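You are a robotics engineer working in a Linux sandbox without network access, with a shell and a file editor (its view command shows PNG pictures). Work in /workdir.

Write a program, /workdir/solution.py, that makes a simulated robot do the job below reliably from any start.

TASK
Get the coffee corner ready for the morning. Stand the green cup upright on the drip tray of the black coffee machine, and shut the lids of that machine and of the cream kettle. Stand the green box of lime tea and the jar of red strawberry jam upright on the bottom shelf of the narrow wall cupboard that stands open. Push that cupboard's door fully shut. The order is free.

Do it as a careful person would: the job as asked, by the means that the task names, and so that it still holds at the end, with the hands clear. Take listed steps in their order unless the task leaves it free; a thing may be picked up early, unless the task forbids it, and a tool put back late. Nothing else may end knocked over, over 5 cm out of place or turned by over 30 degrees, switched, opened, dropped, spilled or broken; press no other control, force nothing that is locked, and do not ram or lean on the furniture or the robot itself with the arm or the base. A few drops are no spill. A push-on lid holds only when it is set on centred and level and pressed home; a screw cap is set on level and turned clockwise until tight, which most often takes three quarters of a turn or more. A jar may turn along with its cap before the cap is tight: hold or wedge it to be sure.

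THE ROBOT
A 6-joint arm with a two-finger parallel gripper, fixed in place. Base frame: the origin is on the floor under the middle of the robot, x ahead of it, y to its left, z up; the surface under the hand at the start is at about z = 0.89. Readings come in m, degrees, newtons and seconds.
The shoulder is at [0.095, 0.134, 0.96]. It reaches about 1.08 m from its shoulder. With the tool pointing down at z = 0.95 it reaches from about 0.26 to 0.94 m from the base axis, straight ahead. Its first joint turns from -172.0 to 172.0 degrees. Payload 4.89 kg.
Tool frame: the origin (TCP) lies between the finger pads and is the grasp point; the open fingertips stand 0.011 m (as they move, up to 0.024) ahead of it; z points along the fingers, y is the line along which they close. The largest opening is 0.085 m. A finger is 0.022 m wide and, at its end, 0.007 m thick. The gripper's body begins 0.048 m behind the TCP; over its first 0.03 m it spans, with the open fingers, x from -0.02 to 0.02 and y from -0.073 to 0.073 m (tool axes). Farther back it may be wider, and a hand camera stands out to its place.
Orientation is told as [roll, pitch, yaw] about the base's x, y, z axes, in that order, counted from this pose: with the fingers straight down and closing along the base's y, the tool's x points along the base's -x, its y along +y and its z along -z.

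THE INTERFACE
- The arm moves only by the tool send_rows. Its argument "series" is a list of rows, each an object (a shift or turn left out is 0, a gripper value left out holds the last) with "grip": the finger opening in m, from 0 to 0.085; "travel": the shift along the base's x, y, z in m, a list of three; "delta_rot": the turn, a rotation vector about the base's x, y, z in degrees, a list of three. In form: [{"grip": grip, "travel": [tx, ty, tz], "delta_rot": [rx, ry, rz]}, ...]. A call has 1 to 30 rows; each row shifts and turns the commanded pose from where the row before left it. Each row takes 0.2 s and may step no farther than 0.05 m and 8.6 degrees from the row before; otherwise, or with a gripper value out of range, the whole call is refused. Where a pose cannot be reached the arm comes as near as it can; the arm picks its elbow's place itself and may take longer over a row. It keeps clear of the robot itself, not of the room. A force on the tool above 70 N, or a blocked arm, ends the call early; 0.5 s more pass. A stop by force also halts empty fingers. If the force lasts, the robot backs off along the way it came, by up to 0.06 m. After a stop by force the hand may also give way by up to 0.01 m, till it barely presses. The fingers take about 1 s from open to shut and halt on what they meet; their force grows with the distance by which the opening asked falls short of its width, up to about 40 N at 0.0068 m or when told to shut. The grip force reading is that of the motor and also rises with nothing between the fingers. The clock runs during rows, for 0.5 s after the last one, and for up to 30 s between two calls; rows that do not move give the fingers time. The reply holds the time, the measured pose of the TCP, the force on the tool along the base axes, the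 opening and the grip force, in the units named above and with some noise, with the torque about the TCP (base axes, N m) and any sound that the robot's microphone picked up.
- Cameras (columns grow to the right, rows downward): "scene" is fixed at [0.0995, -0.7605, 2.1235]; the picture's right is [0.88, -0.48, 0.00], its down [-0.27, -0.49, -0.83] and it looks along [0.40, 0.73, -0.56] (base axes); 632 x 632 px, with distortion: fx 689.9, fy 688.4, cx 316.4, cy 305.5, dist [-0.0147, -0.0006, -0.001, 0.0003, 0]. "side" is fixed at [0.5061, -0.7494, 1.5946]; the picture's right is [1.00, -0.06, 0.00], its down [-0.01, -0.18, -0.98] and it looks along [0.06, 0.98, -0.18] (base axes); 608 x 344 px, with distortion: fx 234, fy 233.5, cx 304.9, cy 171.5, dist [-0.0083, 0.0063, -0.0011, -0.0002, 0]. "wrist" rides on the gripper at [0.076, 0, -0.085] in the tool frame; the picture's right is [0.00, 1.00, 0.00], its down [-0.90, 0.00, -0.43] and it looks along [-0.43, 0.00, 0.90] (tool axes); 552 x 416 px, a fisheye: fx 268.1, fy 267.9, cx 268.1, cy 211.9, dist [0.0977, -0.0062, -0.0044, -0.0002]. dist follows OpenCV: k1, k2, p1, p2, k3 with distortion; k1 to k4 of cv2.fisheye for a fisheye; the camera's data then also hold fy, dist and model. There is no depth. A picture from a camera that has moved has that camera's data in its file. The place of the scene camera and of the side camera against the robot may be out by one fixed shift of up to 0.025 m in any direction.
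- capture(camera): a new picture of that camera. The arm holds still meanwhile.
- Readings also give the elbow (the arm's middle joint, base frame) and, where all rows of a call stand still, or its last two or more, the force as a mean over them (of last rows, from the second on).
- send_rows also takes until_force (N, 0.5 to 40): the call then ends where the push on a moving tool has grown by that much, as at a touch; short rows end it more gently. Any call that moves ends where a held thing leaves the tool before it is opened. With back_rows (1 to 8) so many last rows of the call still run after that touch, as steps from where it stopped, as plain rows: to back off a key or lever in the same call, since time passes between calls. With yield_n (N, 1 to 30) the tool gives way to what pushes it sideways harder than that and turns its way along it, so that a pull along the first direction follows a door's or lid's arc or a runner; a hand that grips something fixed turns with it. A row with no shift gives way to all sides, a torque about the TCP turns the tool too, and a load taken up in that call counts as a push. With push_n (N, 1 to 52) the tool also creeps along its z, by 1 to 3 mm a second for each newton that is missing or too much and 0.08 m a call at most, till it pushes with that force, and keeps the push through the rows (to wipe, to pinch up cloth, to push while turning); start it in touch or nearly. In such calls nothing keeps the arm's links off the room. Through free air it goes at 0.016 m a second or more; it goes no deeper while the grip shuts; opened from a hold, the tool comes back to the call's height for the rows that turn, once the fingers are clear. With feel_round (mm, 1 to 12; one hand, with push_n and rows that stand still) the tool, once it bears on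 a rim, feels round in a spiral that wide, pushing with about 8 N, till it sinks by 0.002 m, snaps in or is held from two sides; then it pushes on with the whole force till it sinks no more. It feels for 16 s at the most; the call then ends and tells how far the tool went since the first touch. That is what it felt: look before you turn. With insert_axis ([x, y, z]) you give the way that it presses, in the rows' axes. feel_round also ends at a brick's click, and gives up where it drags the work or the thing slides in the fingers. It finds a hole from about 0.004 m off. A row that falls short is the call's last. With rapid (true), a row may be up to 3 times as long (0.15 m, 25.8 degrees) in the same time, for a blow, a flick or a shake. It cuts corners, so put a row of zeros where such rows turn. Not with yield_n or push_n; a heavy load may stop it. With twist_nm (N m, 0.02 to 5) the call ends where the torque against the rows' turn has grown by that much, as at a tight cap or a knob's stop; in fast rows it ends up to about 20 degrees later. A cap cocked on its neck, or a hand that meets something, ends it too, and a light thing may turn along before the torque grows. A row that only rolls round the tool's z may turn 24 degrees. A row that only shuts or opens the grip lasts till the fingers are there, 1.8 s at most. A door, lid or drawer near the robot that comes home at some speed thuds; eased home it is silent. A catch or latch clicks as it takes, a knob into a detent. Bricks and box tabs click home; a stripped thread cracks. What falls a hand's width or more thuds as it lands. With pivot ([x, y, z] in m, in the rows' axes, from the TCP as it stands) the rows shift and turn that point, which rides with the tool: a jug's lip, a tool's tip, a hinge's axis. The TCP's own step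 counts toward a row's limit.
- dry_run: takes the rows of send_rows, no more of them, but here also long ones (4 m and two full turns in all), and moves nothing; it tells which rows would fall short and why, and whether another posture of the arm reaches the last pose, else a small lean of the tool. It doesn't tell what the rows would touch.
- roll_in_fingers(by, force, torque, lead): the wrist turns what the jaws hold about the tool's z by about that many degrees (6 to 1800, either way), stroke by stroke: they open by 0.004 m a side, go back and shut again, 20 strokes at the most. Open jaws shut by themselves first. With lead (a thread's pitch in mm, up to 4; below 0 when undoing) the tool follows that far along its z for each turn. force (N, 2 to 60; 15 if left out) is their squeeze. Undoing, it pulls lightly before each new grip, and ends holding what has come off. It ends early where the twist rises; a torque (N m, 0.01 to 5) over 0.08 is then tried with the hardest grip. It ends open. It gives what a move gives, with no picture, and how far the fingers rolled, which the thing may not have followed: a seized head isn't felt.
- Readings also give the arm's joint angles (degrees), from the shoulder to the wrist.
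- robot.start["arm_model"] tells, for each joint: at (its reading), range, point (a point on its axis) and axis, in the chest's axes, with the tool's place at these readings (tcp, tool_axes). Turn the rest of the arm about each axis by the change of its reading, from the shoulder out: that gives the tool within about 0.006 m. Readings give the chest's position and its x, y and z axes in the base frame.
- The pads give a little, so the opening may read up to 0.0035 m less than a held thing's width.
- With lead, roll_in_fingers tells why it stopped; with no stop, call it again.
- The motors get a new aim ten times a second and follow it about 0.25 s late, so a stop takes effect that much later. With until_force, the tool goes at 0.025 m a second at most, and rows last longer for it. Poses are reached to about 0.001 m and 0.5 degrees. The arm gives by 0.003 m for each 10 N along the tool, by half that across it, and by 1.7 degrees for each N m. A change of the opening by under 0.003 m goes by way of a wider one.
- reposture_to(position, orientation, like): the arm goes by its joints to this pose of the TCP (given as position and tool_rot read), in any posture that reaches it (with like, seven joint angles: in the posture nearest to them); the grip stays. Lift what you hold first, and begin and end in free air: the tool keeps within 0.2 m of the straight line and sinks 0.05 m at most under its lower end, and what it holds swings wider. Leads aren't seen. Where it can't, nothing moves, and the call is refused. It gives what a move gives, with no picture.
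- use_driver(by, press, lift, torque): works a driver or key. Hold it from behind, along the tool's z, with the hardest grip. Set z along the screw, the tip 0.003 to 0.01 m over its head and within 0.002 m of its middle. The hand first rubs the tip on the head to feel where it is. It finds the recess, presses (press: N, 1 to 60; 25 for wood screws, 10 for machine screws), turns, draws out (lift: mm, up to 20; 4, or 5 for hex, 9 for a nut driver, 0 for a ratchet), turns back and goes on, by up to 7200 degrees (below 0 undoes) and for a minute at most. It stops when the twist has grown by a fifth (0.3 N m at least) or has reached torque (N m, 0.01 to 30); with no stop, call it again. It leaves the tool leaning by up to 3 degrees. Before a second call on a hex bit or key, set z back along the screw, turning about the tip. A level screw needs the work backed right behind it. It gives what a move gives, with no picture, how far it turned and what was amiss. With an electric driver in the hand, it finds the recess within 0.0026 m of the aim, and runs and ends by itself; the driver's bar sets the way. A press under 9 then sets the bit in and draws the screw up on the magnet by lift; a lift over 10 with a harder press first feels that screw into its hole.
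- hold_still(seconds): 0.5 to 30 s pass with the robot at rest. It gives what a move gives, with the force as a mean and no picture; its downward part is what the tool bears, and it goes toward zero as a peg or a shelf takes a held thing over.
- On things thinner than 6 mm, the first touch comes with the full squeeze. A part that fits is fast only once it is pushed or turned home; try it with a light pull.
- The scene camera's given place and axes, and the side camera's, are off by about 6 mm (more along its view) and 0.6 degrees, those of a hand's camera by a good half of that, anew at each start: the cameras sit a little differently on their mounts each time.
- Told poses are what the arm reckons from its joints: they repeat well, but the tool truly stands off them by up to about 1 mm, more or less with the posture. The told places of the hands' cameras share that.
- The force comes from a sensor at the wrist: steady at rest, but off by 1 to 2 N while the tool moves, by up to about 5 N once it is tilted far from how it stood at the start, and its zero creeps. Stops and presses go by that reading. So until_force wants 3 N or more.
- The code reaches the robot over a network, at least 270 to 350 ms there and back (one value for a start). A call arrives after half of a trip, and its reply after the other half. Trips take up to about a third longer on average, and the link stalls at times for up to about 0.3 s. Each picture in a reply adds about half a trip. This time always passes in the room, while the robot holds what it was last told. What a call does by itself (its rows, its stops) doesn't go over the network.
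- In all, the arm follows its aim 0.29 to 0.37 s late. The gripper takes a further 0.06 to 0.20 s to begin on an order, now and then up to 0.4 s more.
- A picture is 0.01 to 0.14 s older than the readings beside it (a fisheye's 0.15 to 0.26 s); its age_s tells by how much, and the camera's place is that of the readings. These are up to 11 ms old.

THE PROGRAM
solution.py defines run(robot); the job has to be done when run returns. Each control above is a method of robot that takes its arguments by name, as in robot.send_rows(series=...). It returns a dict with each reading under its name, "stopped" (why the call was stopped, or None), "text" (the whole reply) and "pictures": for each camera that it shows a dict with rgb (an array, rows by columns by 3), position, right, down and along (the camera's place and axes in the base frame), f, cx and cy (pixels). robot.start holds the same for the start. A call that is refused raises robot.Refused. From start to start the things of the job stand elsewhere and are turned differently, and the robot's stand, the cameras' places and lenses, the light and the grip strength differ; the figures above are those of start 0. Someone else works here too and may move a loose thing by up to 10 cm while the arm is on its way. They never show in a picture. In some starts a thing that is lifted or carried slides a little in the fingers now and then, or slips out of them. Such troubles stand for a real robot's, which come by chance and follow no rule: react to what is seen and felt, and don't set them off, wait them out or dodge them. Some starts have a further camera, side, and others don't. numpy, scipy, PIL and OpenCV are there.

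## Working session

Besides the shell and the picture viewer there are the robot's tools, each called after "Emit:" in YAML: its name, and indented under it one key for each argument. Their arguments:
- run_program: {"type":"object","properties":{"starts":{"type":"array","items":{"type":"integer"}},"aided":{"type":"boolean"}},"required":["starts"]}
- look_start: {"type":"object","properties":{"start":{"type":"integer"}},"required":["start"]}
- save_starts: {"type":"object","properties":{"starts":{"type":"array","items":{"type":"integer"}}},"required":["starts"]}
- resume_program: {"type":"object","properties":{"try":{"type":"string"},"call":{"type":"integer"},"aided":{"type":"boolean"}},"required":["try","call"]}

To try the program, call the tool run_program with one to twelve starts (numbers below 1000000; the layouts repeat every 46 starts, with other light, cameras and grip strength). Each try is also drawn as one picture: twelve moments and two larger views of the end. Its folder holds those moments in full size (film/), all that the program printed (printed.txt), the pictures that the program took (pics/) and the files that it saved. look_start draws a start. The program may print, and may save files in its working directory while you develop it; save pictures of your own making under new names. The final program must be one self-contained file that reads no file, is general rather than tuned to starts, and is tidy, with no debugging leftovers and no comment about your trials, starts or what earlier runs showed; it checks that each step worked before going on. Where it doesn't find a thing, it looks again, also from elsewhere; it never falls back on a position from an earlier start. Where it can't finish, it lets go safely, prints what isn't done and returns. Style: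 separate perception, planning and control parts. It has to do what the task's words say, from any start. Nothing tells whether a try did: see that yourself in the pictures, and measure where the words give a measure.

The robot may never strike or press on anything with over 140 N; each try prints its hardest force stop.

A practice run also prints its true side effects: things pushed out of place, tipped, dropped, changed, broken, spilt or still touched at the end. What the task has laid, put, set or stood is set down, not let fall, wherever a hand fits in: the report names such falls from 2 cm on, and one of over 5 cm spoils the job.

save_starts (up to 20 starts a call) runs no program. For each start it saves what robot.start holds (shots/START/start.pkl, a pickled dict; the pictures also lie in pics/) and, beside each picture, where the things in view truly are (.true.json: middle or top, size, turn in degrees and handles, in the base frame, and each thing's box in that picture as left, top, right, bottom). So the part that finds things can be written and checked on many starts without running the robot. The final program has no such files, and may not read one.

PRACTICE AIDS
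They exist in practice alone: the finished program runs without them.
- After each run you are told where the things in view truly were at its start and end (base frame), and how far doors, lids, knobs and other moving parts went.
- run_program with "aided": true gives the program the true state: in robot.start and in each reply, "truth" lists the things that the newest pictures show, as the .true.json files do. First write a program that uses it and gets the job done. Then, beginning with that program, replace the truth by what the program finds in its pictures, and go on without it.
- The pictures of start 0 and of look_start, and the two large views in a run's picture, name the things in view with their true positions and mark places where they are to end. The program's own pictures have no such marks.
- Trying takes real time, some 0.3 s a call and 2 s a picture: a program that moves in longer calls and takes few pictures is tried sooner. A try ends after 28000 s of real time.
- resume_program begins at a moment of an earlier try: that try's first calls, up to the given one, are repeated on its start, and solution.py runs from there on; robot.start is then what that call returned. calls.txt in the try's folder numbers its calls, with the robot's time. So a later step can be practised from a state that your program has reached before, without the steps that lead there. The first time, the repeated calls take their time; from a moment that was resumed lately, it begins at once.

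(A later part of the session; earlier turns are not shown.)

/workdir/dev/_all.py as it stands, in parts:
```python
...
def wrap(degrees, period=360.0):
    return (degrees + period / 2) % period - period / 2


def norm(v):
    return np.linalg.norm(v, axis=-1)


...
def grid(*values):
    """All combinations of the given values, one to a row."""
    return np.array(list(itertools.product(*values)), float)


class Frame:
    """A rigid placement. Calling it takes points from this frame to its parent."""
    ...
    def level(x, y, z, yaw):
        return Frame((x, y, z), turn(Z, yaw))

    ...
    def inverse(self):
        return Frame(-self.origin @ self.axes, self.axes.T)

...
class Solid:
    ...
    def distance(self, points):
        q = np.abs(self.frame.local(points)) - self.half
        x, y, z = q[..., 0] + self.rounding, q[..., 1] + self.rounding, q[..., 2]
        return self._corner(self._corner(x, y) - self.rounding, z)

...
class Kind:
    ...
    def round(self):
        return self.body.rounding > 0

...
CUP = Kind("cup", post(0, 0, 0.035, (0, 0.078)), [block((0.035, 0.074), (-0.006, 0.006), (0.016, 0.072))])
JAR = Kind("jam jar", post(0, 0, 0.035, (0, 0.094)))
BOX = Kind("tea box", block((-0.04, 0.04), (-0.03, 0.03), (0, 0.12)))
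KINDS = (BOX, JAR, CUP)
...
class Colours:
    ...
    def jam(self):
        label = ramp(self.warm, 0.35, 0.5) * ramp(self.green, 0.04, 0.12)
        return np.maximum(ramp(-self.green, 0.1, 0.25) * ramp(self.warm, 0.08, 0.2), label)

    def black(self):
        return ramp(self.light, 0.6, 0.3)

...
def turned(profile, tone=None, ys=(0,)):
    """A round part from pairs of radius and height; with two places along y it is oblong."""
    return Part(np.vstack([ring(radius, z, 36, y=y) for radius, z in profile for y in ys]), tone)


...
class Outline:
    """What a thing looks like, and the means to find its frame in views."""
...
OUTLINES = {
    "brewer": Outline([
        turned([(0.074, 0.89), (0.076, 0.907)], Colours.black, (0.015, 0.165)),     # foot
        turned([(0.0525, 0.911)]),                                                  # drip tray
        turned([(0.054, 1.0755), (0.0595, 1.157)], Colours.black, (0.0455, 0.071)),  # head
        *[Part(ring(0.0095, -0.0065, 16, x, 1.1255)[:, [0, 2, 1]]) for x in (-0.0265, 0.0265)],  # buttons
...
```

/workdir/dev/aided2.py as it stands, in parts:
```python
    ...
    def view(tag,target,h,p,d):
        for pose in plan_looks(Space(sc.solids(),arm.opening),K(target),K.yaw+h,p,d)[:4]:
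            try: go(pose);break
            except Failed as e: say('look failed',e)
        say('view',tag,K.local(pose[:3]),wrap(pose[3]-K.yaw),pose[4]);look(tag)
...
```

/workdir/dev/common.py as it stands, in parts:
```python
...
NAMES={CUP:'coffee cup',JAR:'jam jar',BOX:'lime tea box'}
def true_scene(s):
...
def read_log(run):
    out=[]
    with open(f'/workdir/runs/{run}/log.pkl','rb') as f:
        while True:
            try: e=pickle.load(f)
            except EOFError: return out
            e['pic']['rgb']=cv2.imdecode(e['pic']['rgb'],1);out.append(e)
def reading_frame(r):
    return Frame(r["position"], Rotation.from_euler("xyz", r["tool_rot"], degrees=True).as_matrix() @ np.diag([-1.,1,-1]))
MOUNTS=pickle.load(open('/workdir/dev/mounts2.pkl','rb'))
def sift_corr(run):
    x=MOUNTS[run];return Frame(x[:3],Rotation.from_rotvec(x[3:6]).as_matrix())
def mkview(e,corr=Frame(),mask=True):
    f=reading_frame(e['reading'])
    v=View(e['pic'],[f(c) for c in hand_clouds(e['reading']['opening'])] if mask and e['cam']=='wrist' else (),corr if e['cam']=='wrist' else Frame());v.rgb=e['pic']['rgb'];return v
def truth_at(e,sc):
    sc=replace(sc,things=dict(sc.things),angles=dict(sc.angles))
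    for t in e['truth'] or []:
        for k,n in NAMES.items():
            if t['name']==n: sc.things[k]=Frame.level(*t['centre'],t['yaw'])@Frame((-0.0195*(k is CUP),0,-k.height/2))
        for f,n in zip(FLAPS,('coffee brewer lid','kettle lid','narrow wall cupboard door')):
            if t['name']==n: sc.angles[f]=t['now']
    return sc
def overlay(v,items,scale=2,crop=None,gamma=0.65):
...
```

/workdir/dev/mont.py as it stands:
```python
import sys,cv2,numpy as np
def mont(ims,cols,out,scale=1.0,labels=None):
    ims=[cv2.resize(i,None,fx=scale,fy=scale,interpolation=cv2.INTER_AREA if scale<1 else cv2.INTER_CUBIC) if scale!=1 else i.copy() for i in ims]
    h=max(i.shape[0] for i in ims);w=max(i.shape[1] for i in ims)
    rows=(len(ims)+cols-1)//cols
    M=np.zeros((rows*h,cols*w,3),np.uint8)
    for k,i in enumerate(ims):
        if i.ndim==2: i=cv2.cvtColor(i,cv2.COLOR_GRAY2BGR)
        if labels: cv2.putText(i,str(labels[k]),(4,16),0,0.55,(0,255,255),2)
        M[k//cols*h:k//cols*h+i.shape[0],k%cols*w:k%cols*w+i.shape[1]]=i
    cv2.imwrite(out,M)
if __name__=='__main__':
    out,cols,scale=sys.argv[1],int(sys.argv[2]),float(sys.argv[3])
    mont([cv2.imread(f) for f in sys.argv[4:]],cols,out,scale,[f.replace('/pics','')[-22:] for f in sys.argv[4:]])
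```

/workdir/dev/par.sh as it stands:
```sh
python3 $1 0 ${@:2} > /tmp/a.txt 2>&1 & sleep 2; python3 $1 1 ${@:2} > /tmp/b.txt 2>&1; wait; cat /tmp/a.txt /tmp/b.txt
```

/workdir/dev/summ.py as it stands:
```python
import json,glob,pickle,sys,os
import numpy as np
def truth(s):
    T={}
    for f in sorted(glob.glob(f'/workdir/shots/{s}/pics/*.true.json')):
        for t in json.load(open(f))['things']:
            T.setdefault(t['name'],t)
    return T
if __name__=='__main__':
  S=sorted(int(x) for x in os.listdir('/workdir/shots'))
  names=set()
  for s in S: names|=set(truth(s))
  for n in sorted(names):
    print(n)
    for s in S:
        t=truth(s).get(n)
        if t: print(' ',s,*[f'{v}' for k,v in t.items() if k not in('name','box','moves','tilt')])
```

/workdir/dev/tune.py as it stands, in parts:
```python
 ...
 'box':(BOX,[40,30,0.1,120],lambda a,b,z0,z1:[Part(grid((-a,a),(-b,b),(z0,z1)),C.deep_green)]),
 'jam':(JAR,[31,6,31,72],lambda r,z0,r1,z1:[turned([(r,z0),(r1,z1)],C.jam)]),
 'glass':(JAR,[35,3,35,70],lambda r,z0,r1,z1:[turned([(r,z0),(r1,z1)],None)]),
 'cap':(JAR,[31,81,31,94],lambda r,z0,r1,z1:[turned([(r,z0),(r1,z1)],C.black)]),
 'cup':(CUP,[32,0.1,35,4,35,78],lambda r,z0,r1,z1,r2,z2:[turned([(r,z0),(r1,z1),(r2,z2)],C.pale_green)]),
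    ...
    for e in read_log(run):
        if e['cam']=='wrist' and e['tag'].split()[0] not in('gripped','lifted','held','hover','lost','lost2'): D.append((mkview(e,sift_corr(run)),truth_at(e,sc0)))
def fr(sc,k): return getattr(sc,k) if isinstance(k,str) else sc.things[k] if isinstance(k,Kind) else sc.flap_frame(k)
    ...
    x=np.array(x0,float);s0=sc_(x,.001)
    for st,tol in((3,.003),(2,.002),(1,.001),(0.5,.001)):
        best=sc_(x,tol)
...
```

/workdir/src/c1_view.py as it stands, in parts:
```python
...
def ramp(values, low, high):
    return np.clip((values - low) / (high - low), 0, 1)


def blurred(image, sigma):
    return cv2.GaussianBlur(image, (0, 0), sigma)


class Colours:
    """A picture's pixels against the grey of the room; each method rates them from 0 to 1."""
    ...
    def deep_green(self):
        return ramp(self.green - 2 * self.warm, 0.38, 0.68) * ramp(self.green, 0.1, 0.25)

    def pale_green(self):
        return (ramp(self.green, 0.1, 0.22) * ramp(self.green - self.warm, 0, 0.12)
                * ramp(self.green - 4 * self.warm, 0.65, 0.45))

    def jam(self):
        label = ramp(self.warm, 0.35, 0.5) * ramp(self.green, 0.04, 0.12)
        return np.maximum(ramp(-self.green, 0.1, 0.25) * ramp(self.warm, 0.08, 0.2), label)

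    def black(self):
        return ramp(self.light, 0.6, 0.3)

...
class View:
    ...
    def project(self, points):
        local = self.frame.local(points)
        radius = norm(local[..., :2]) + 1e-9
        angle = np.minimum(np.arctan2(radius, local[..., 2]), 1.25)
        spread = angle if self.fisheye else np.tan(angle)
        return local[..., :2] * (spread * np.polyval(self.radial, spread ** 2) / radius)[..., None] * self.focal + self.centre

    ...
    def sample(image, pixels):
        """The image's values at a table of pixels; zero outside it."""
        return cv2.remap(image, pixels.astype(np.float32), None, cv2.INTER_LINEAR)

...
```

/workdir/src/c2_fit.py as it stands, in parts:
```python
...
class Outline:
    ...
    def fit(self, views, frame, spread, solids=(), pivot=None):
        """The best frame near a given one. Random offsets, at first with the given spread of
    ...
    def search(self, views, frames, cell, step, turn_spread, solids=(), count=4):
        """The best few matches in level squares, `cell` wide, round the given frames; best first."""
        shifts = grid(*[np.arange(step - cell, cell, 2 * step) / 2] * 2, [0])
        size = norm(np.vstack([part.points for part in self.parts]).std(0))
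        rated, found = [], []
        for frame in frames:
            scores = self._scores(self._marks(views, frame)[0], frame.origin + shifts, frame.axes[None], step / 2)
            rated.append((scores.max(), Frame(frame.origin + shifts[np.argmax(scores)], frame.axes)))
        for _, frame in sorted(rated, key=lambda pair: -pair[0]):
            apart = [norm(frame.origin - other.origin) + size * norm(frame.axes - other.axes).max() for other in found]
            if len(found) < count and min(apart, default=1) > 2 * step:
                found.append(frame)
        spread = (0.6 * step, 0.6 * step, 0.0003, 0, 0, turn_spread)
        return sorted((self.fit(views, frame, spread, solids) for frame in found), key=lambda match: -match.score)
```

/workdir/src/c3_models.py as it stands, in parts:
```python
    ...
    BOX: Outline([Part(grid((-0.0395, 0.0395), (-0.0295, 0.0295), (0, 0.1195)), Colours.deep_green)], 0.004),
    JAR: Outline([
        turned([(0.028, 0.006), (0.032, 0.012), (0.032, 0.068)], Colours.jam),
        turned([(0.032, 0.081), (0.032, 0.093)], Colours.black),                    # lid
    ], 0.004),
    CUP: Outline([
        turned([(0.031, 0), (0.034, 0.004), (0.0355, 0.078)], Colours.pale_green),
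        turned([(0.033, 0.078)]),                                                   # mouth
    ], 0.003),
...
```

View /workdir/view/m.png

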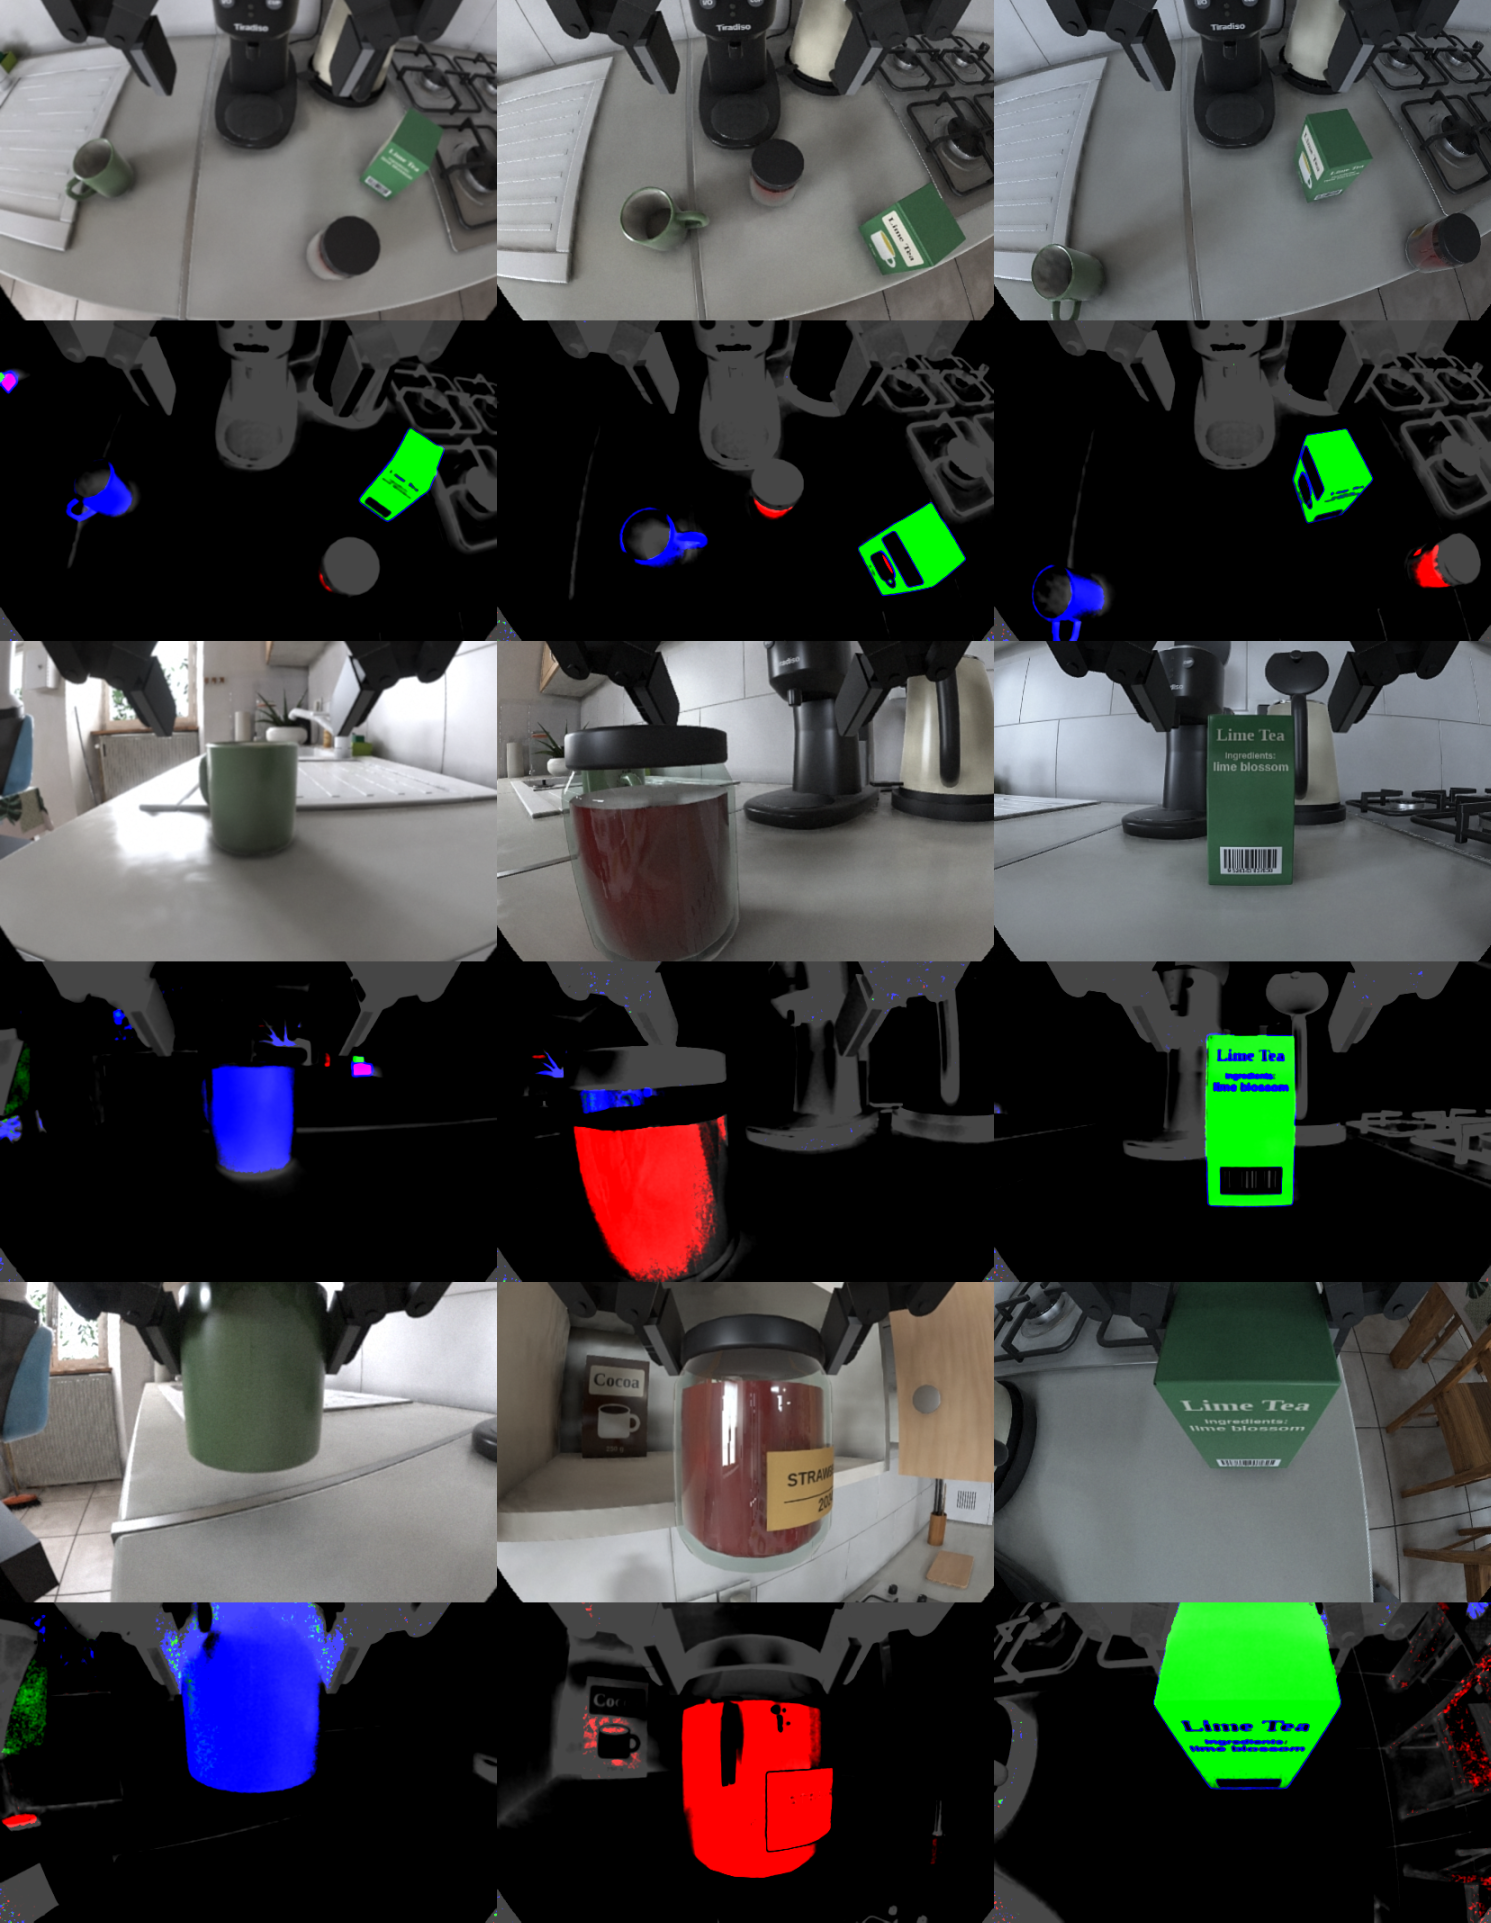

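```bash
cd /workdir; python3 - <<'E'
s=open('src/c1_view.py').read()
s=s.replace('''* ramp(self.green - 4 * self.warm, 0.65, 0.45))''','''* ramp(self.green - 4 * self.warm, 0.65, 0.45) * ramp(blurred(self.deep_green(), 4), 0.3, 0.12))''')
open('src/c1_view.py','w').write(s)
s=open('src/c2_fit.py').read().replace('0.0003, 0, 0, turn_spread','0, 0, 0, turn_spread');open('src/c2_fit.py','w').write(s)
E
cat > src/c4_locate.py <<'E'


# ---- Finding things ------------------------------------------------------------------

LEAST_SCORE = {"kitchen": 0.25, "brewer": 0.2, "kettle": 0.2, BOX: 0.38, JAR: 0.23, CUP: 0.25}


def level_frames(base, xs, ys, z, yaws):
    return [base @ Frame.level(x, y, z, yaw) for x, y, yaw in grid(xs, ys, yaws)]


def cell_middles(area, cell):
    return [np.arange(low + cell / 2, high, cell) for low, high in area]


def first_sure(matches, what):
    """The frame of the first match that is good enough; one that shows less has to score higher."""
    return next((m.frame for m in matches if m.score * min(1, (m.shown / 0.6) ** 0.5) >= LEAST_SCORE[what] and m.shown > 0.25), None)


def thing_matches(scene, kind, view, places, postures):
    """Matches in the given postures round the given places, without those that lie inside a fixture."""
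    frames = [Frame(place) @ posture for place in places for posture in postures]
    solids = scene.solids(without=kind)
    fixed = replace(scene, things={}).solids()
    matches = OUTLINES[kind].search([view], frames, 0.08, 0.008, 6 if len(postures) > 1 else 0, solids)
    return [m for m in matches if min(solid.distance(m.frame(kind.body.frame.origin)) for solid in fixed) > 0.022]


def handle_turned(view, frame, solids, last_yaw):
    """The cup's frame with its handle where green shows beside the body, or else where the body hides it."""
    body = cv2.convexHull(view.project(frame(OUTLINES[CUP].parts[0].points * (1.1, 1.1, 1))).astype(np.int32))
    evidence = cv2.fillConvexPoly((view.colours.pale_green() - 0.3) * view.mask, body, 0)
    bow = np.radians(np.linspace(-100, 100, 24))
    bow = np.c_[0.046 + 0.023 * np.cos(bow), 0 * bow, 0.044 + 0.023 * np.sin(bow)]
    frames = [frame @ Frame.level(0, 0, 0, yaw) for yaw in range(0, 360, 4)]
    ratings = view.sample(blurred(evidence, 1.5), view.project([f(bow) for f in frames])).mean(1)
    if last_yaw is not None:
        ratings += 0.03 * np.cos(np.radians([f.yaw - last_yaw for f in frames]))
    return frames[np.argmax(ratings)]


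def find_standing(scene, kind, view, places):
    postures = level_frames(Frame(), [0], [0], 0, [0] if kind.round else range(0, 180, 15))
    matches = thing_matches(scene, kind, view, places, postures)
    frame = first_sure(matches, kind)
    if frame and kind.handle:
        frame = handle_turned(view, frame, (), scene.things[kind].yaw if kind in scene.things else None)
    return frame, matches


def find_held(kind, view, tool, hold):
    """The held thing's frame in the tool frame: between the pads it can only slide and swing."""
    starts = [Frame(-slide * hold.axes[:, 2]) @ hold for slide in (0, 0.013, 0.026)]
    matches = [OUTLINES[kind].fit([view], tool @ start, (0.005, 0.001, 0.005, 0, 4, 0), pivot=tool) for start in starts]
    return max(matches, key=lambda match: match.score)


E
cat > dev/t_things.py <<'E'
from common import *
for run in list(MOUNTS)[int(sys.argv[1])::2]:
    sc0=true_scene(int(run[9:]));out=[]
    for e in read_log(run):
        w=e['tag'].split(' ',1)
        if e['cam']!='wrist':continue
        sc=sc0=truth_at(e,sc0)
        if w[0] in('pre','placed','survey0'):
            v=mkview(e,sift_corr(run));k=[k for k in KINDS if k.name==w[-1] or k is CUP][0];f=sc.things[k];T=reading_frame(e['reading'])
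            g,ms=find_standing(replace(sc,things={a:b for a,b in sc.things.items() if a is not k}) if w[0]=='survey0' else sc,k,v,f.origin+(0.013,0.007,0)+grid((-.08,0,.08),(-.08,0,.08),[0]))
            bad=[m for m in ms if norm(m.frame.origin-f.origin)>0.02]
            out.append(f"{w[0][:3]} {k.name[-3:]} "+(f"{(g.origin-f.origin)@T.axes[:,1]*1000:.0f},{(g.origin-f.origin)@np.cross(T.axes[:,1],Z)*1000:.0f} {wrap(g.yaw-f.yaw,180 if k is BOX else 360)*(k is not JAR):.0f}d" if g else 'MISS')+(f" {ms[0].score:.2f}" if ms else '')+(f" b{bad[0].score:.2f}" if bad else ''))
    print(run[9:],' | '.join(out),flush=True)
E
cat > dev/t_held.py <<'E'
from common import *
for run in list(MOUNTS)[int(sys.argv[1])::2]:
    sc0=true_scene(int(run[9:]));out=[]
    for e in read_log(run):
        w=e['tag'].split(' ',1)
        if e['cam']!='wrist':continue
        sc=sc0=truth_at(e,sc0)
        if w[0] in('gripped','lifted','held','hover'):
            v=mkview(e,sift_corr(run));k=[k for k in KINDS if k.name==w[-1]][0];f=sc.things[k];T=reading_frame(e['reading'])
            if w[0]=='gripped': hold=T.inverse()@f;out.append(f'\n{run[9:]} {k.name[-3:]} p{np.degrees(np.arcsin(-T.axes[2,2])):.0f}')
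            m=find_held(k,v,T,hold);g=m.frame;d=(g.origin-f.origin)*1000;fw=np.cross(T.axes[:,1],Z)
            tt=[t['tilt'] for t in e['truth'] if t['name']==NAMES[k]]
            out.append(f"{d@T.axes[:,1]:.0f},{d@fw:.0f},{d[2]:.0f} {np.degrees(g.axes[:,2]@fw):.0f}d{tt if tt and tt[0]>1 else ''} {m.score:.2f}/{m.shown:.1f}"+(f" SLID{norm((T.inverse()@f).origin-hold.origin)*1000:.0f}" if norm((T.inverse()@f).origin-hold.origin)>0.004 else ''))
    print(' | '.join(out),end='',flush=True)
E
bash dev/par.sh dev/t_things.py; bash dev/par.sh dev/t_held.py
```

```text
10 sur cup 1,0 1d 0.39 b0.15 | pre jar -0,1 -0d 0.39 b0.15 | pla jar -1,5 0d 0.44 b0.36 | pre box 0,-0 -1d 0.80 b0.47 | pla box -5,3 -7d 0.80 | pre cup 1,2 1d 0.55 b0.40 | pla cup 0,-0 0d 0.39 b0.16
15 sur cup -2,-1 -2d 0.53 b0.09 | pre box 0,-2 0d 0.76 | pla box 5,5 8d 0.73 | pre jar -0,1 -0d 0.50 | pla jar -0,17 0d 0.41 b0.29 | pre cup 1,-0 -2d 0.54 b0.17
19 sur cup -1,1 1d 0.45 b0.26 | pre box -0,-2 1d 0.75 b0.51 | pla box 3,1 6d 0.80 b0.39 | pre jar 1,1 -0d 0.35 | pre jar 1,4 -0d 0.56 b0.26 | pla jar -1,4 -0d 0.48 b0.19 | pre cup 1,1 -3d 0.58 b0.22
23 sur cup 1,-0 1d 0.40 b0.16 | pre jar 1,5 -0d 0.51 b0.26 | pre jar -1,7 -0d 0.33 b0.15 | pre jar 1,6 -0d 0.42 b0.11 | pla jar 1,5 -0d 0.42 b0.26 | pre box 1,-1 0d 0.81 b0.55 | pla box 6,4 7d 0.78 | pre cup 1,6 -7d 0.43 b0.25 | pla cup 1,1 2d 0.35 b0.18
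4 sur cup 2,-1 -1d 0.47 b0.07 | pre jar -0,6 -0d 0.58 b0.12 | pla jar 1,6 -0d 0.40 b0.12 | pre cup 1,1 -1d 0.58 b0.27 | pla cup -1,1 -2d 0.37 | pre box 1,-0 0d 0.60 | pla box 1,-2 0d 0.50 | pre box -0,0 1d 0.84 b0.51 | pla box 1,4 1d 0.78
7 sur cup -1,0 -2d 0.50 b0.25 | pre jar -2,4 0d 0.37 b0.25
13 sur cup -0,-1 2d 0.43 b0.14 | pre box 6,-2 11d 0.78 b0.61 | pla box 5,1 6d 0.79 | pre jar -1,6 -0d 0.41 b0.16 | pla jar 0,5 -0d 0.41 b0.19 | pre cup 0,-2 -2d 0.58 b0.15 | pla cup 1,-1 -1d 0.57 b0.14 | pre cup -3,-0 -13d 0.48 b0.14
18 sur cup 0,-1 -1d 0.43 b0.17 | pre box 1,1 0d 0.85 | pla box -0,-1 0d 0.81 b0.63 | pre jar 0,4 -0d 0.59 b0.25 | pla jar -0,2 -0d 0.43 b0.13 | pre cup -2,2 3d 0.56 b0.29
22 sur cup 0,-1 3d 0.39 b0.12 | pre box 1,-4 1d 0.71 b0.55 | pla box 4,4 7d 0.71 | pre jar 1,3 -0d 0.37 b0.26 | pla jar 0,9 0d 0.39 b0.20 | pre cup 0,1 -1d 0.57 b0.22
30 sur cup 1,1 0d 0.37 b0.14 | pre jar -2,2 0d 0.49 b0.16 | pla jar -1,5 0d 0.43 b0.11 | pre cup -0,4 -4d 0.65 b0.42 | pre cup 0,0 0d 0.58 | pla cup -0,1 1d 0.31 b0.12 | pre box -0,-0 0d 0.56 | pla box -1,0 0d 0.61 | pre box -1,-1 -0d 0.77 | pla box -1,2 -0d 0.82
5 sur cup -0,1 -5d 0.43 b0.15 | pre box -0,0 -1d 0.84 | pla box 4,0 7d 0.84 | pre jar 0,2 -0d 0.51 b0.26 | pla jar -0,2 -0d 0.39 | pre cup 0,2 3d 0.59 b0.36
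8 sur cup -1,-1 -1d 0.56 b0.35 | pre box -0,-1 0d 0.79 | pla box 0,-0 2d 0.85 | pre cup -1,0 3d 0.66 b0.14 | pla cup -1,-1 2d 0.65 b0.18 | pre cup -1,3 -2d 0.64 b0.22

10 jar p21 | -2,-5,2 -1d 0.29/0.7 | -0,-0,0 1d 0.41/0.9 SLID30 | 0,-2,-1 1d 0.53/0.9 SLID29 | -0,0,-0 1d 0.39/0.9 SLID29 | 
10 box p24 | 0,2,-1 -1d 0.91/0.5 | -0,2,-2 -0d 0.87/0.5 | 0,-2,-2 4d[3] 0.91/0.5 | -0,-1,-1 2d[2] 0.92/0.5 | 
10 cup p35 | 1,2,-0 0d 0.41/0.9 | 1,2,-0 0d 0.46/0.9 | 1,1,-0 1d 0.38/0.9 | 0,0,-1 1d 0.37/0.9
15 box p27 | 1,-1,-0 -0d 0.87/0.5 | 1,-1,-1 1d 0.83/0.5 | 1,1,-2 1d 0.91/0.5 | 2,-0,-2 1d 0.89/0.5 | 
15 jar p30 | 0,2,-9 -3d 0.19/0.9 | -1,-0,0 -2d 0.25/0.7 | 1,3,-2 -3d 0.31/0.8 | -1,10,8 -24d 0.29/0.6 | 
15 cup p30 | 1,1,1 -2d 0.42/0.8 | 0,1,0 -1d 0.47/0.8
19 box p27 | -1,1,-2 1d 0.89/0.5 | 0,1,-1 -1d 0.89/0.5 | 0,2,-2 -0d 0.90/0.5 | 0,1,-1 -1d 0.86/0.5 | 
19 jar p25 | 2,14,-0 -9d 0.28/0.9 | 1,6,-1 -5d 0.38/0.8 | -1,-2,-1 0d 0.37/0.8 | -1,-1,-0 1d 0.23/0.8 | 
19 cup p35 | 1,2,-1 0d 0.41/0.9 | 1,3,-1 -0d 0.45/0.8
23 jar p27 | 1,5,-1 -2d 0.26/0.8 | 0,3,0 -3d 0.47/0.9 SLID29 | 
23 jar p30 | 1,-0,-0 1d 0.28/0.8 | 1,-2,0 1d 0.36/0.8 | 0,-2,-1 -1d 0.44/0.7 | -1,-2,0 -1d 0.36/0.8 | 
23 box p27 | 0,0,-0 -1d 0.90/0.5 | 1,0,-1 0d 0.85/0.5 | 2,1,-2 3d[2] 0.93/0.5 | 2,-1,-1 2d[2] 0.91/0.5 | 
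23 cup p35 | 1,3,-0 1d 0.31/0.9 | 1,4,1 -1d 0.40/0.8 | 1,-0,-1 3d 0.43/0.9 | 2,-0,-1 2d 0.42/0.8
4 jar p25 | 0,3,-1 -2d 0.25/0.8 | 0,5,-1 -4d 0.36/0.8 | 0,-4,-1 2d 0.39/0.8 | -0,0,1 0d 0.27/0.8 | 
4 cup p35 | 1,1,-1 2d 0.35/0.9 | 1,1,-1 2d 0.45/0.9 | 2,2,-0 -3d 0.41/0.8 | -0,1,0 -4d 0.36/0.8 | 
4 box p90 | 1,1,-1 -0d 0.68/0.6 | 1,1,-1 -0d 0.73/0.6 | 0,0,-2 0d 0.56/0.6 | 1,-0,-2 0d 0.52/0.6 | 
4 box p27 | -0,1,-1 0d 0.90/0.5 | 0,-0,-1 1d 0.91/0.5 | 0,0,-2 2d 0.91/0.5 | 1,-1,-1 1d 0.88/0.5
7 jar p30 | 0,-0,-1 0d 0.31/0.8 | -0,1,-1 -3d 0.37/0.8
13 box p24 | -0,1,-2 0d 0.88/0.5 | 1,-0,-2 0d 0.86/0.5 | 0,-1,-2 1d 0.92/0.5 | 1,-1,-2 1d 0.88/0.5 | 
13 jar p21 | 0,-2,-1 1d 0.20/0.8 | -1,3,-0 -4d 0.29/0.8 | -0,-3,-1 1d 0.42/0.8 | 1,-1,-0 0d 0.18/0.8 | 
13 cup p90 | 0,4,-3 -1d 0.47/0.7 | 1,0,-1 1d 0.48/0.7 | 0,2,-2 -0d 0.45/0.7 | 1,4,-3 -1d 0.43/0.6 | 
13 cup p35 | -2,2,1 -5d 0.38/0.8 | -3,1,-1 -0d 0.42/0.8
18 box p24 | 0,1,-1 -1d 0.91/0.5 | 1,1,-1 0d 0.92/0.6 SLID31 | 1,0,-1 1d 0.94/0.6 SLID30 | -0,0,-1 1d 0.90/0.6 SLID30 | 
18 jar p27 | -0,7,0 -6d 0.24/0.8 | 0,5,-0 -5d 0.32/0.8 | -0,-2,-0 1d 0.35/0.8 | 0,0,0 0d 0.22/0.8 | 
18 cup p35 | -1,3,0 -2d 0.34/0.9 | -1,3,1 -2d 0.39/0.9
22 box p24 | 0,1,-2 -1d 0.89/0.5 | -1,0,-2 0d 0.87/0.5 | 0,-2,-1 2d[2] 0.90/0.5 | -0,-2,-2 2d[2] 0.91/0.5 | 
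22 jar p30 | 3,-4,-1 -1d 0.25/0.7 | 3,-4,-2 1d 0.27/0.7 | 3,11,5 -23d 0.38/0.6 | 0,-1,-1 1d 0.25/0.8 | 
22 cup p35 | -1,3,-0 1d 0.36/0.8 | -1,0,-1 1d 0.42/0.8
30 jar p21 | -2,-0,1 2d 0.26/0.8 | -3,2,-0 -1d 0.29/0.8 | -2,-4,-2 2d 0.41/0.8 | -2,-5,-2 2d 0.22/0.8 | 
30 cup p35 | 1,3,0 -1d 0.39/0.8 | -1,1,0 0d 0.40/0.9 | 
30 cup p35 | -0,1,-1 1d 0.36/0.8 | -0,0,-1 1d 0.36/0.8 | 2,1,-0 -2d 0.38/0.8 | 0,-0,-0 2d 0.37/0.8 | 
30 box p90 | -1,1,-1 -0d 0.69/0.6 | -1,1,-1 -0d 0.73/0.6 | -1,1,-2 -0d 0.77/0.6 | -1,1,-2 -0d 0.73/0.6 | 
30 box p24 | -1,0,-1 -0d 0.87/0.5 | -1,0,-1 0d 0.84/0.5 | 0,0,-2 2d 0.90/0.5 | 0,0,-1 -0d 0.90/0.5
5 box p21 | 1,1,-1 -1d 0.89/0.5 | 1,1,-1 0d 0.86/0.5 | 0,1,-1 0d 0.91/0.5 | 0,1,-1 1d 0.92/0.5 | 
5 jar p30 | -0,4,-0 -3d 0.29/0.8 | 1,4,-0 -4d 0.37/0.8 | -3,-1,2 -6d 0.38/0.7 | -4,-1,1 -2d 0.28/0.7 | 
5 cup p35 | -1,5,2 -2d 0.38/0.9 | -0,4,-0 -2d 0.37/0.9
8 box p24 | -0,0,-2 0d 0.87/0.5 | -0,0,-1 -1d 0.86/0.5 | 0,1,-1 0d 0.91/0.5 | -0,-0,-1 -0d 0.92/0.5 | 
8 cup p90 | -1,4,-3 -1d 0.59/0.7 | -1,4,-3 -1d 0.58/0.7 | 0,1,-1 0d 0.57/0.7 | -1,6,-3 -4d[2] 0.54/0.7 SLID4 | 
8 cup p35 | -1,3,-0 -0d 0.39/0.9 | -1,3,0 -1d 0.45/0.9
```

```bash
cd /workdir; python3 - <<'E'
s=open('dev/tune.py').read()
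s=s.replace("e['tag'].split()[0] not in('gripped','lifted','held','hover','lost','lost2')","e['tag'].split()[0] not in('lost','lost2') and os.environ.get('TAG','') in e['tag']")
s=s.replace("[31,6,31,72]","[31,4,31,66]").replace("[31,81,31,94]","[31,83,31,94]").replace("'glass':(JAR,[35,3,35,70],lambda r,z0,r1,z1:[turned([(r,z0),(r1,z1)],None)])","'glass':(JAR,[32,35,4,68,29,80],lambda r0,r,z0,z1,r2,z2:[turned([(r0,0),(r,z0),(r,z1),(r2,z2)],None)])").replace("((3,.003),(2,.002),(1,.001),(0.5,.001))","((2,.002),(1,.001),(0.5,.0005),(.25,.0005))")
open('dev/tune.py','w').write(s)
E
(TAG=jar python3 dev/tune.py 4,5,10,13,15,18,19,22,23,30 jam glass cap > /tmp/a.txt &  sleep 2; TAG=cup python3 dev/tune.py 4,8,10,13,23,30 cup rim > /tmp/b.txt; TAG=box python3 dev/tune.py 4,8,13,18,19,30 box >> /tmp/b.txt; wait); cat /tmp/a.txt /tmp/b.txt
cat > dev/t_a.py <<'E'
from common import *
ims=[]
for s,tag in ((15,'gripped'),(15,'hover'),(22,'held'),(19,'gripped'),(15,'placed'),(23,'pre')):
    run=f'006_start{s}';e=[e for e in read_log(run) if e['tag']==tag+' jam jar'][0];v=mkview(e,sift_corr(run));c=v.colours
    f=truth_at(e,true_scene(s)).things[JAR]
    a=overlay(v,[(OUTLINES[JAR],f)],1.4,(330,520));v.rgb=(np.dstack([c.jam(),ramp(c.warm-c.green,0,.5),c.black()])*255).astype(np.uint8)
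    ims.append(np.vstack([a,overlay(v,[(OUTLINES[JAR],f)],1.4,(330,520),1)]))
mont(ims,6,'view/m.png')
E
python3 dev/t_a.py
```

```text
jam 65 [31, 4, 31, 66] -> [28.8, 5.8, 33.0, 67.8] 0.21 0.257
glass 65 [32, 35, 4, 68, 29, 80] -> [31.2, 36.0, 10.2, 71.5, 32.0, 80.0] 0.445 0.434
cap 65 [31, 83, 31, 94] -> [32.2, 80.8, 32.5, 92.0] 0.203 0.269
cup 45 [32, 0.1, 35, 4, 35, 78] -> [30.8, 0.1, 33.5, 2.2, 34.8, 77.5] 0.389 0.377
rim 45 [32, 77] -> [34.0, 78.0] 0.293 0.286
box 48 [40, 30, 0.1, 120] -> [38.0, 29.8, -1.6, 118.8] 0.598 0.641
```

View /workdir/view/m.png

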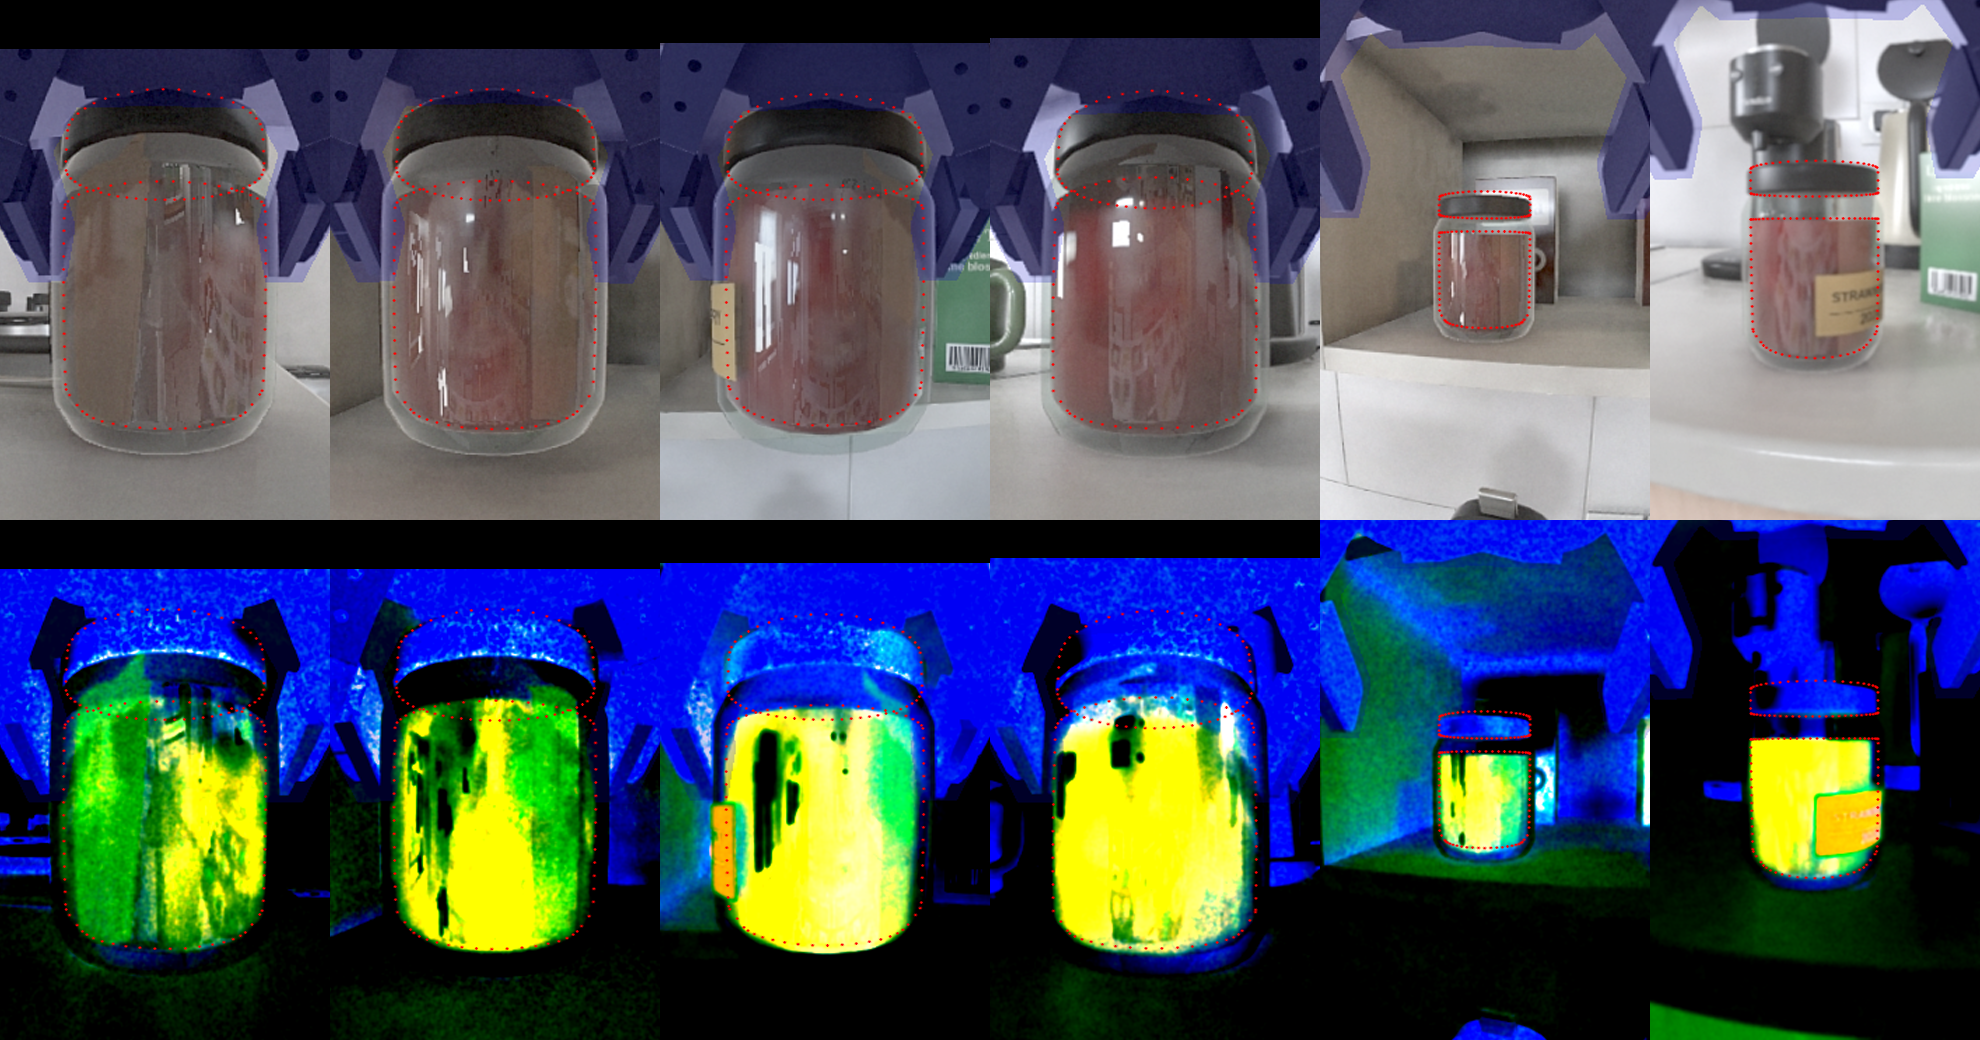

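```bash
cd /workdir; python3 - <<'E'
s=open('src/c1_view.py').read()
a=s.index("        label = ramp");b=s.index("\n    def black")
s=s[:a]+"        return ramp(self.warm - self.green, 0.1, 0.36) * ramp(self.light, 0.08, 0.2)\n"+s[b:]
open('src/c1_view.py','w').write(s)
s=open('src/c3_models.py').read()
a=s.index("    JAR: Outline");b=s.index("    CUP: Outline")
s=s[:a]+'''    JAR: Outline([
        turned([(0.031, 0), (0.0352, 0.008), (0.0352, 0.071), (0.031, 0.08)]),      # glass
        turned([(0.0285, 0.0055), (0.0315, 0.011), (0.0315, 0.067)], Colours.jam),
        turned([(0.032, 0.081), (0.032, 0.0925)], Colours.black),                   # lid
        turned([(0.032, 0.081)]),                                                   # its lower rim
    ], 0.004),
'''+s[b:]
s=s.replace("(0.0355, 0.078)], Colours.pale_green","(0.035, 0.078)], Colours.pale_green").replace("turned([(0.033, 0.078)]), ","turned([(0.034, 0.078)]), ")
open('src/c3_models.py','w').write(s)
E
bash dev/par.sh dev/t_things.py | tr '|' '\n' | grep jar | tr '\n' '|'; bash dev/par.sh dev/t_held.py | grep jar
cat > dev/t_a.py <<'E'
from common import *
for s,tag in ((13,'pre'),(15,'placed'),(5,'placed'),(23,'survey0')):
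    run=f'006_start{s}';e=[e for e in read_log(run) if e['tag'] in(tag,tag+' tea box')][0];v=mkview(e,sift_corr(run))
    f=truth_at(e,true_scene(s)).things[BOX]
    print([(a,round(OUTLINES[BOX].fit([v],f@Frame.level(0,0,0,a),(0.005,0.005,0,0,0,0)).score.item(),2)) for a in range(-12,13,3)])
E
python3 dev/t_a.py
```

```text
 pre jar 0,1 -0d 0.47 b0.15 | pla jar 0,2 0d 0.51 b0.16 | pre jar -0,-0 -0d 0.62 | pla jar 3,17 0d 0.45 b0.24 | pre jar 0,5 -0d 0.37 b0.17 | pre jar 1,1 -0d 0.61 b0.20 | pla jar -1,2 -0d 0.49 | pre jar 1,4 -0d 0.57 b0.25 | pre jar -1,3 -0d 0.54 b0.28 | pre jar 1,3 -0d 0.51 b0.17 | pla jar 2,1 -0d 0.41 b0.19 | pre jar -0,3 -0d 0.59 b0.23 | pla jar 2,2 -0d 0.42 b0.18 | pre jar -1,1 0d 0.51 b0.35| pre jar 1,4 -0d 0.53 b0.13 | pla jar 1,2 -0d 0.49 b0.21 | pre jar 1,3 -0d 0.68 b0.47 | pla jar -0,-1 -0d 0.51 b0.22 | pre jar 1,0 -0d 0.44 b0.36 | pla jar 1,4 0d 0.46 b0.33 | pre jar -1,0 0d 0.55 b0.19 | pla jar -1,2 0d 0.40 b0.09 | pre jar 1,2 -0d 0.61 b0.29 | pla jar -0,0 -0d 0.46 b0.23 |10 jar p21 | 0,-3,0 1d 0.37/0.8 | 1,-1,1 0d 0.46/0.9 SLID30 | 0,-1,-0 1d 0.53/0.9 SLID29 | 0,-2,-0 3d 0.52/0.9 SLID29 | 
15 jar p30 | -0,-2,1 0d 0.33/0.8 | -1,-3,1 1d 0.35/0.8 | 1,-0,-1 0d 0.37/0.8 | 0,-1,0 0d 0.38/0.8 | 
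19 jar p25 | 1,4,0 -4d 0.37/0.8 | 1,1,0 -3d 0.42/0.8 | 0,1,0 -2d 0.36/0.8 | -0,-1,0 -0d 0.33/0.8 | 
23 jar p27 | 1,0,0 1d 0.39/0.8 | 0,2,1 -4d 0.55/0.9 SLID29 | 
23 jar p30 | 0,-0,0 1d 0.39/0.8 | 1,-1,1 -0d 0.39/0.8 | 1,-0,-0 -2d 0.44/0.8 | 1,-4,0 2d 0.45/0.8 | 
4 jar p25 | 0,-1,0 2d 0.39/0.8 | 0,-2,-1 2d 0.40/0.8 | 1,-1,-0 -0d 0.41/0.8 | -0,-2,-0 1d 0.39/0.8 | 
7 jar p30 | -0,-0,-1 -0d 0.40/0.8 | -1,-1,-1 -1d 0.40/0.8
13 jar p21 | -0,-0,0 -1d 0.36/0.8 | 0,3,0 -3d 0.39/0.8 | 1,1,-0 -2d 0.40/0.8 | 1,-2,-0 1d 0.36/0.8 | 
18 jar p27 | 0,2,1 -2d 0.41/0.8 | 1,3,-0 -3d 0.41/0.8 | 0,-1,0 -0d 0.40/0.8 | 0,-3,1 2d 0.39/0.8 | 
22 jar p30 | 1,-1,-0 -0d 0.32/0.8 | 0,0,-0 -1d 0.32/0.8 | 1,1,-1 -2d 0.34/0.8 | 0,-3,-0 2d 0.38/0.8 | 
30 jar p21 | -0,-1,0 -1d 0.37/0.8 | -2,-2,0 0d 0.37/0.8 | -0,1,-0 -2d 0.37/0.8 | -1,-1,0 -1d 0.36/0.8 | 
5 jar p30 | 1,0,1 -1d 0.39/0.8 | 1,0,1 -2d 0.40/0.8 | 0,-1,0 -1d 0.35/0.8 | -1,-3,1 2d 0.39/0.8 | 
[(-12, 0.75), (-9, 0.74), (-6, 0.76), (-3, 0.76), (0, 0.76), (3, 0.76), (6, 0.76), (9, 0.75), (12, 0.77)]
[(-12, 0.44), (-9, 0.66), (-6, 0.69), (-3, 0.69), (0, 0.7), (3, 0.69), (6, 0.7), (9, 0.68), (12, 0.47)]
[(-12, 0.4), (-9, 0.61), (-6, 0.82), (-3, 0.83), (0, 0.83), (3, 0.84), (6, 0.84), (9, 0.76), (12, 0.48)]
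[(-12, 0.49), (-9, 0.53), (-6, 0.6), (-3, 0.6), (0, 0.59), (3, 0.51), (6, 0.42), (9, 0.37), (12, 0.34)]
```

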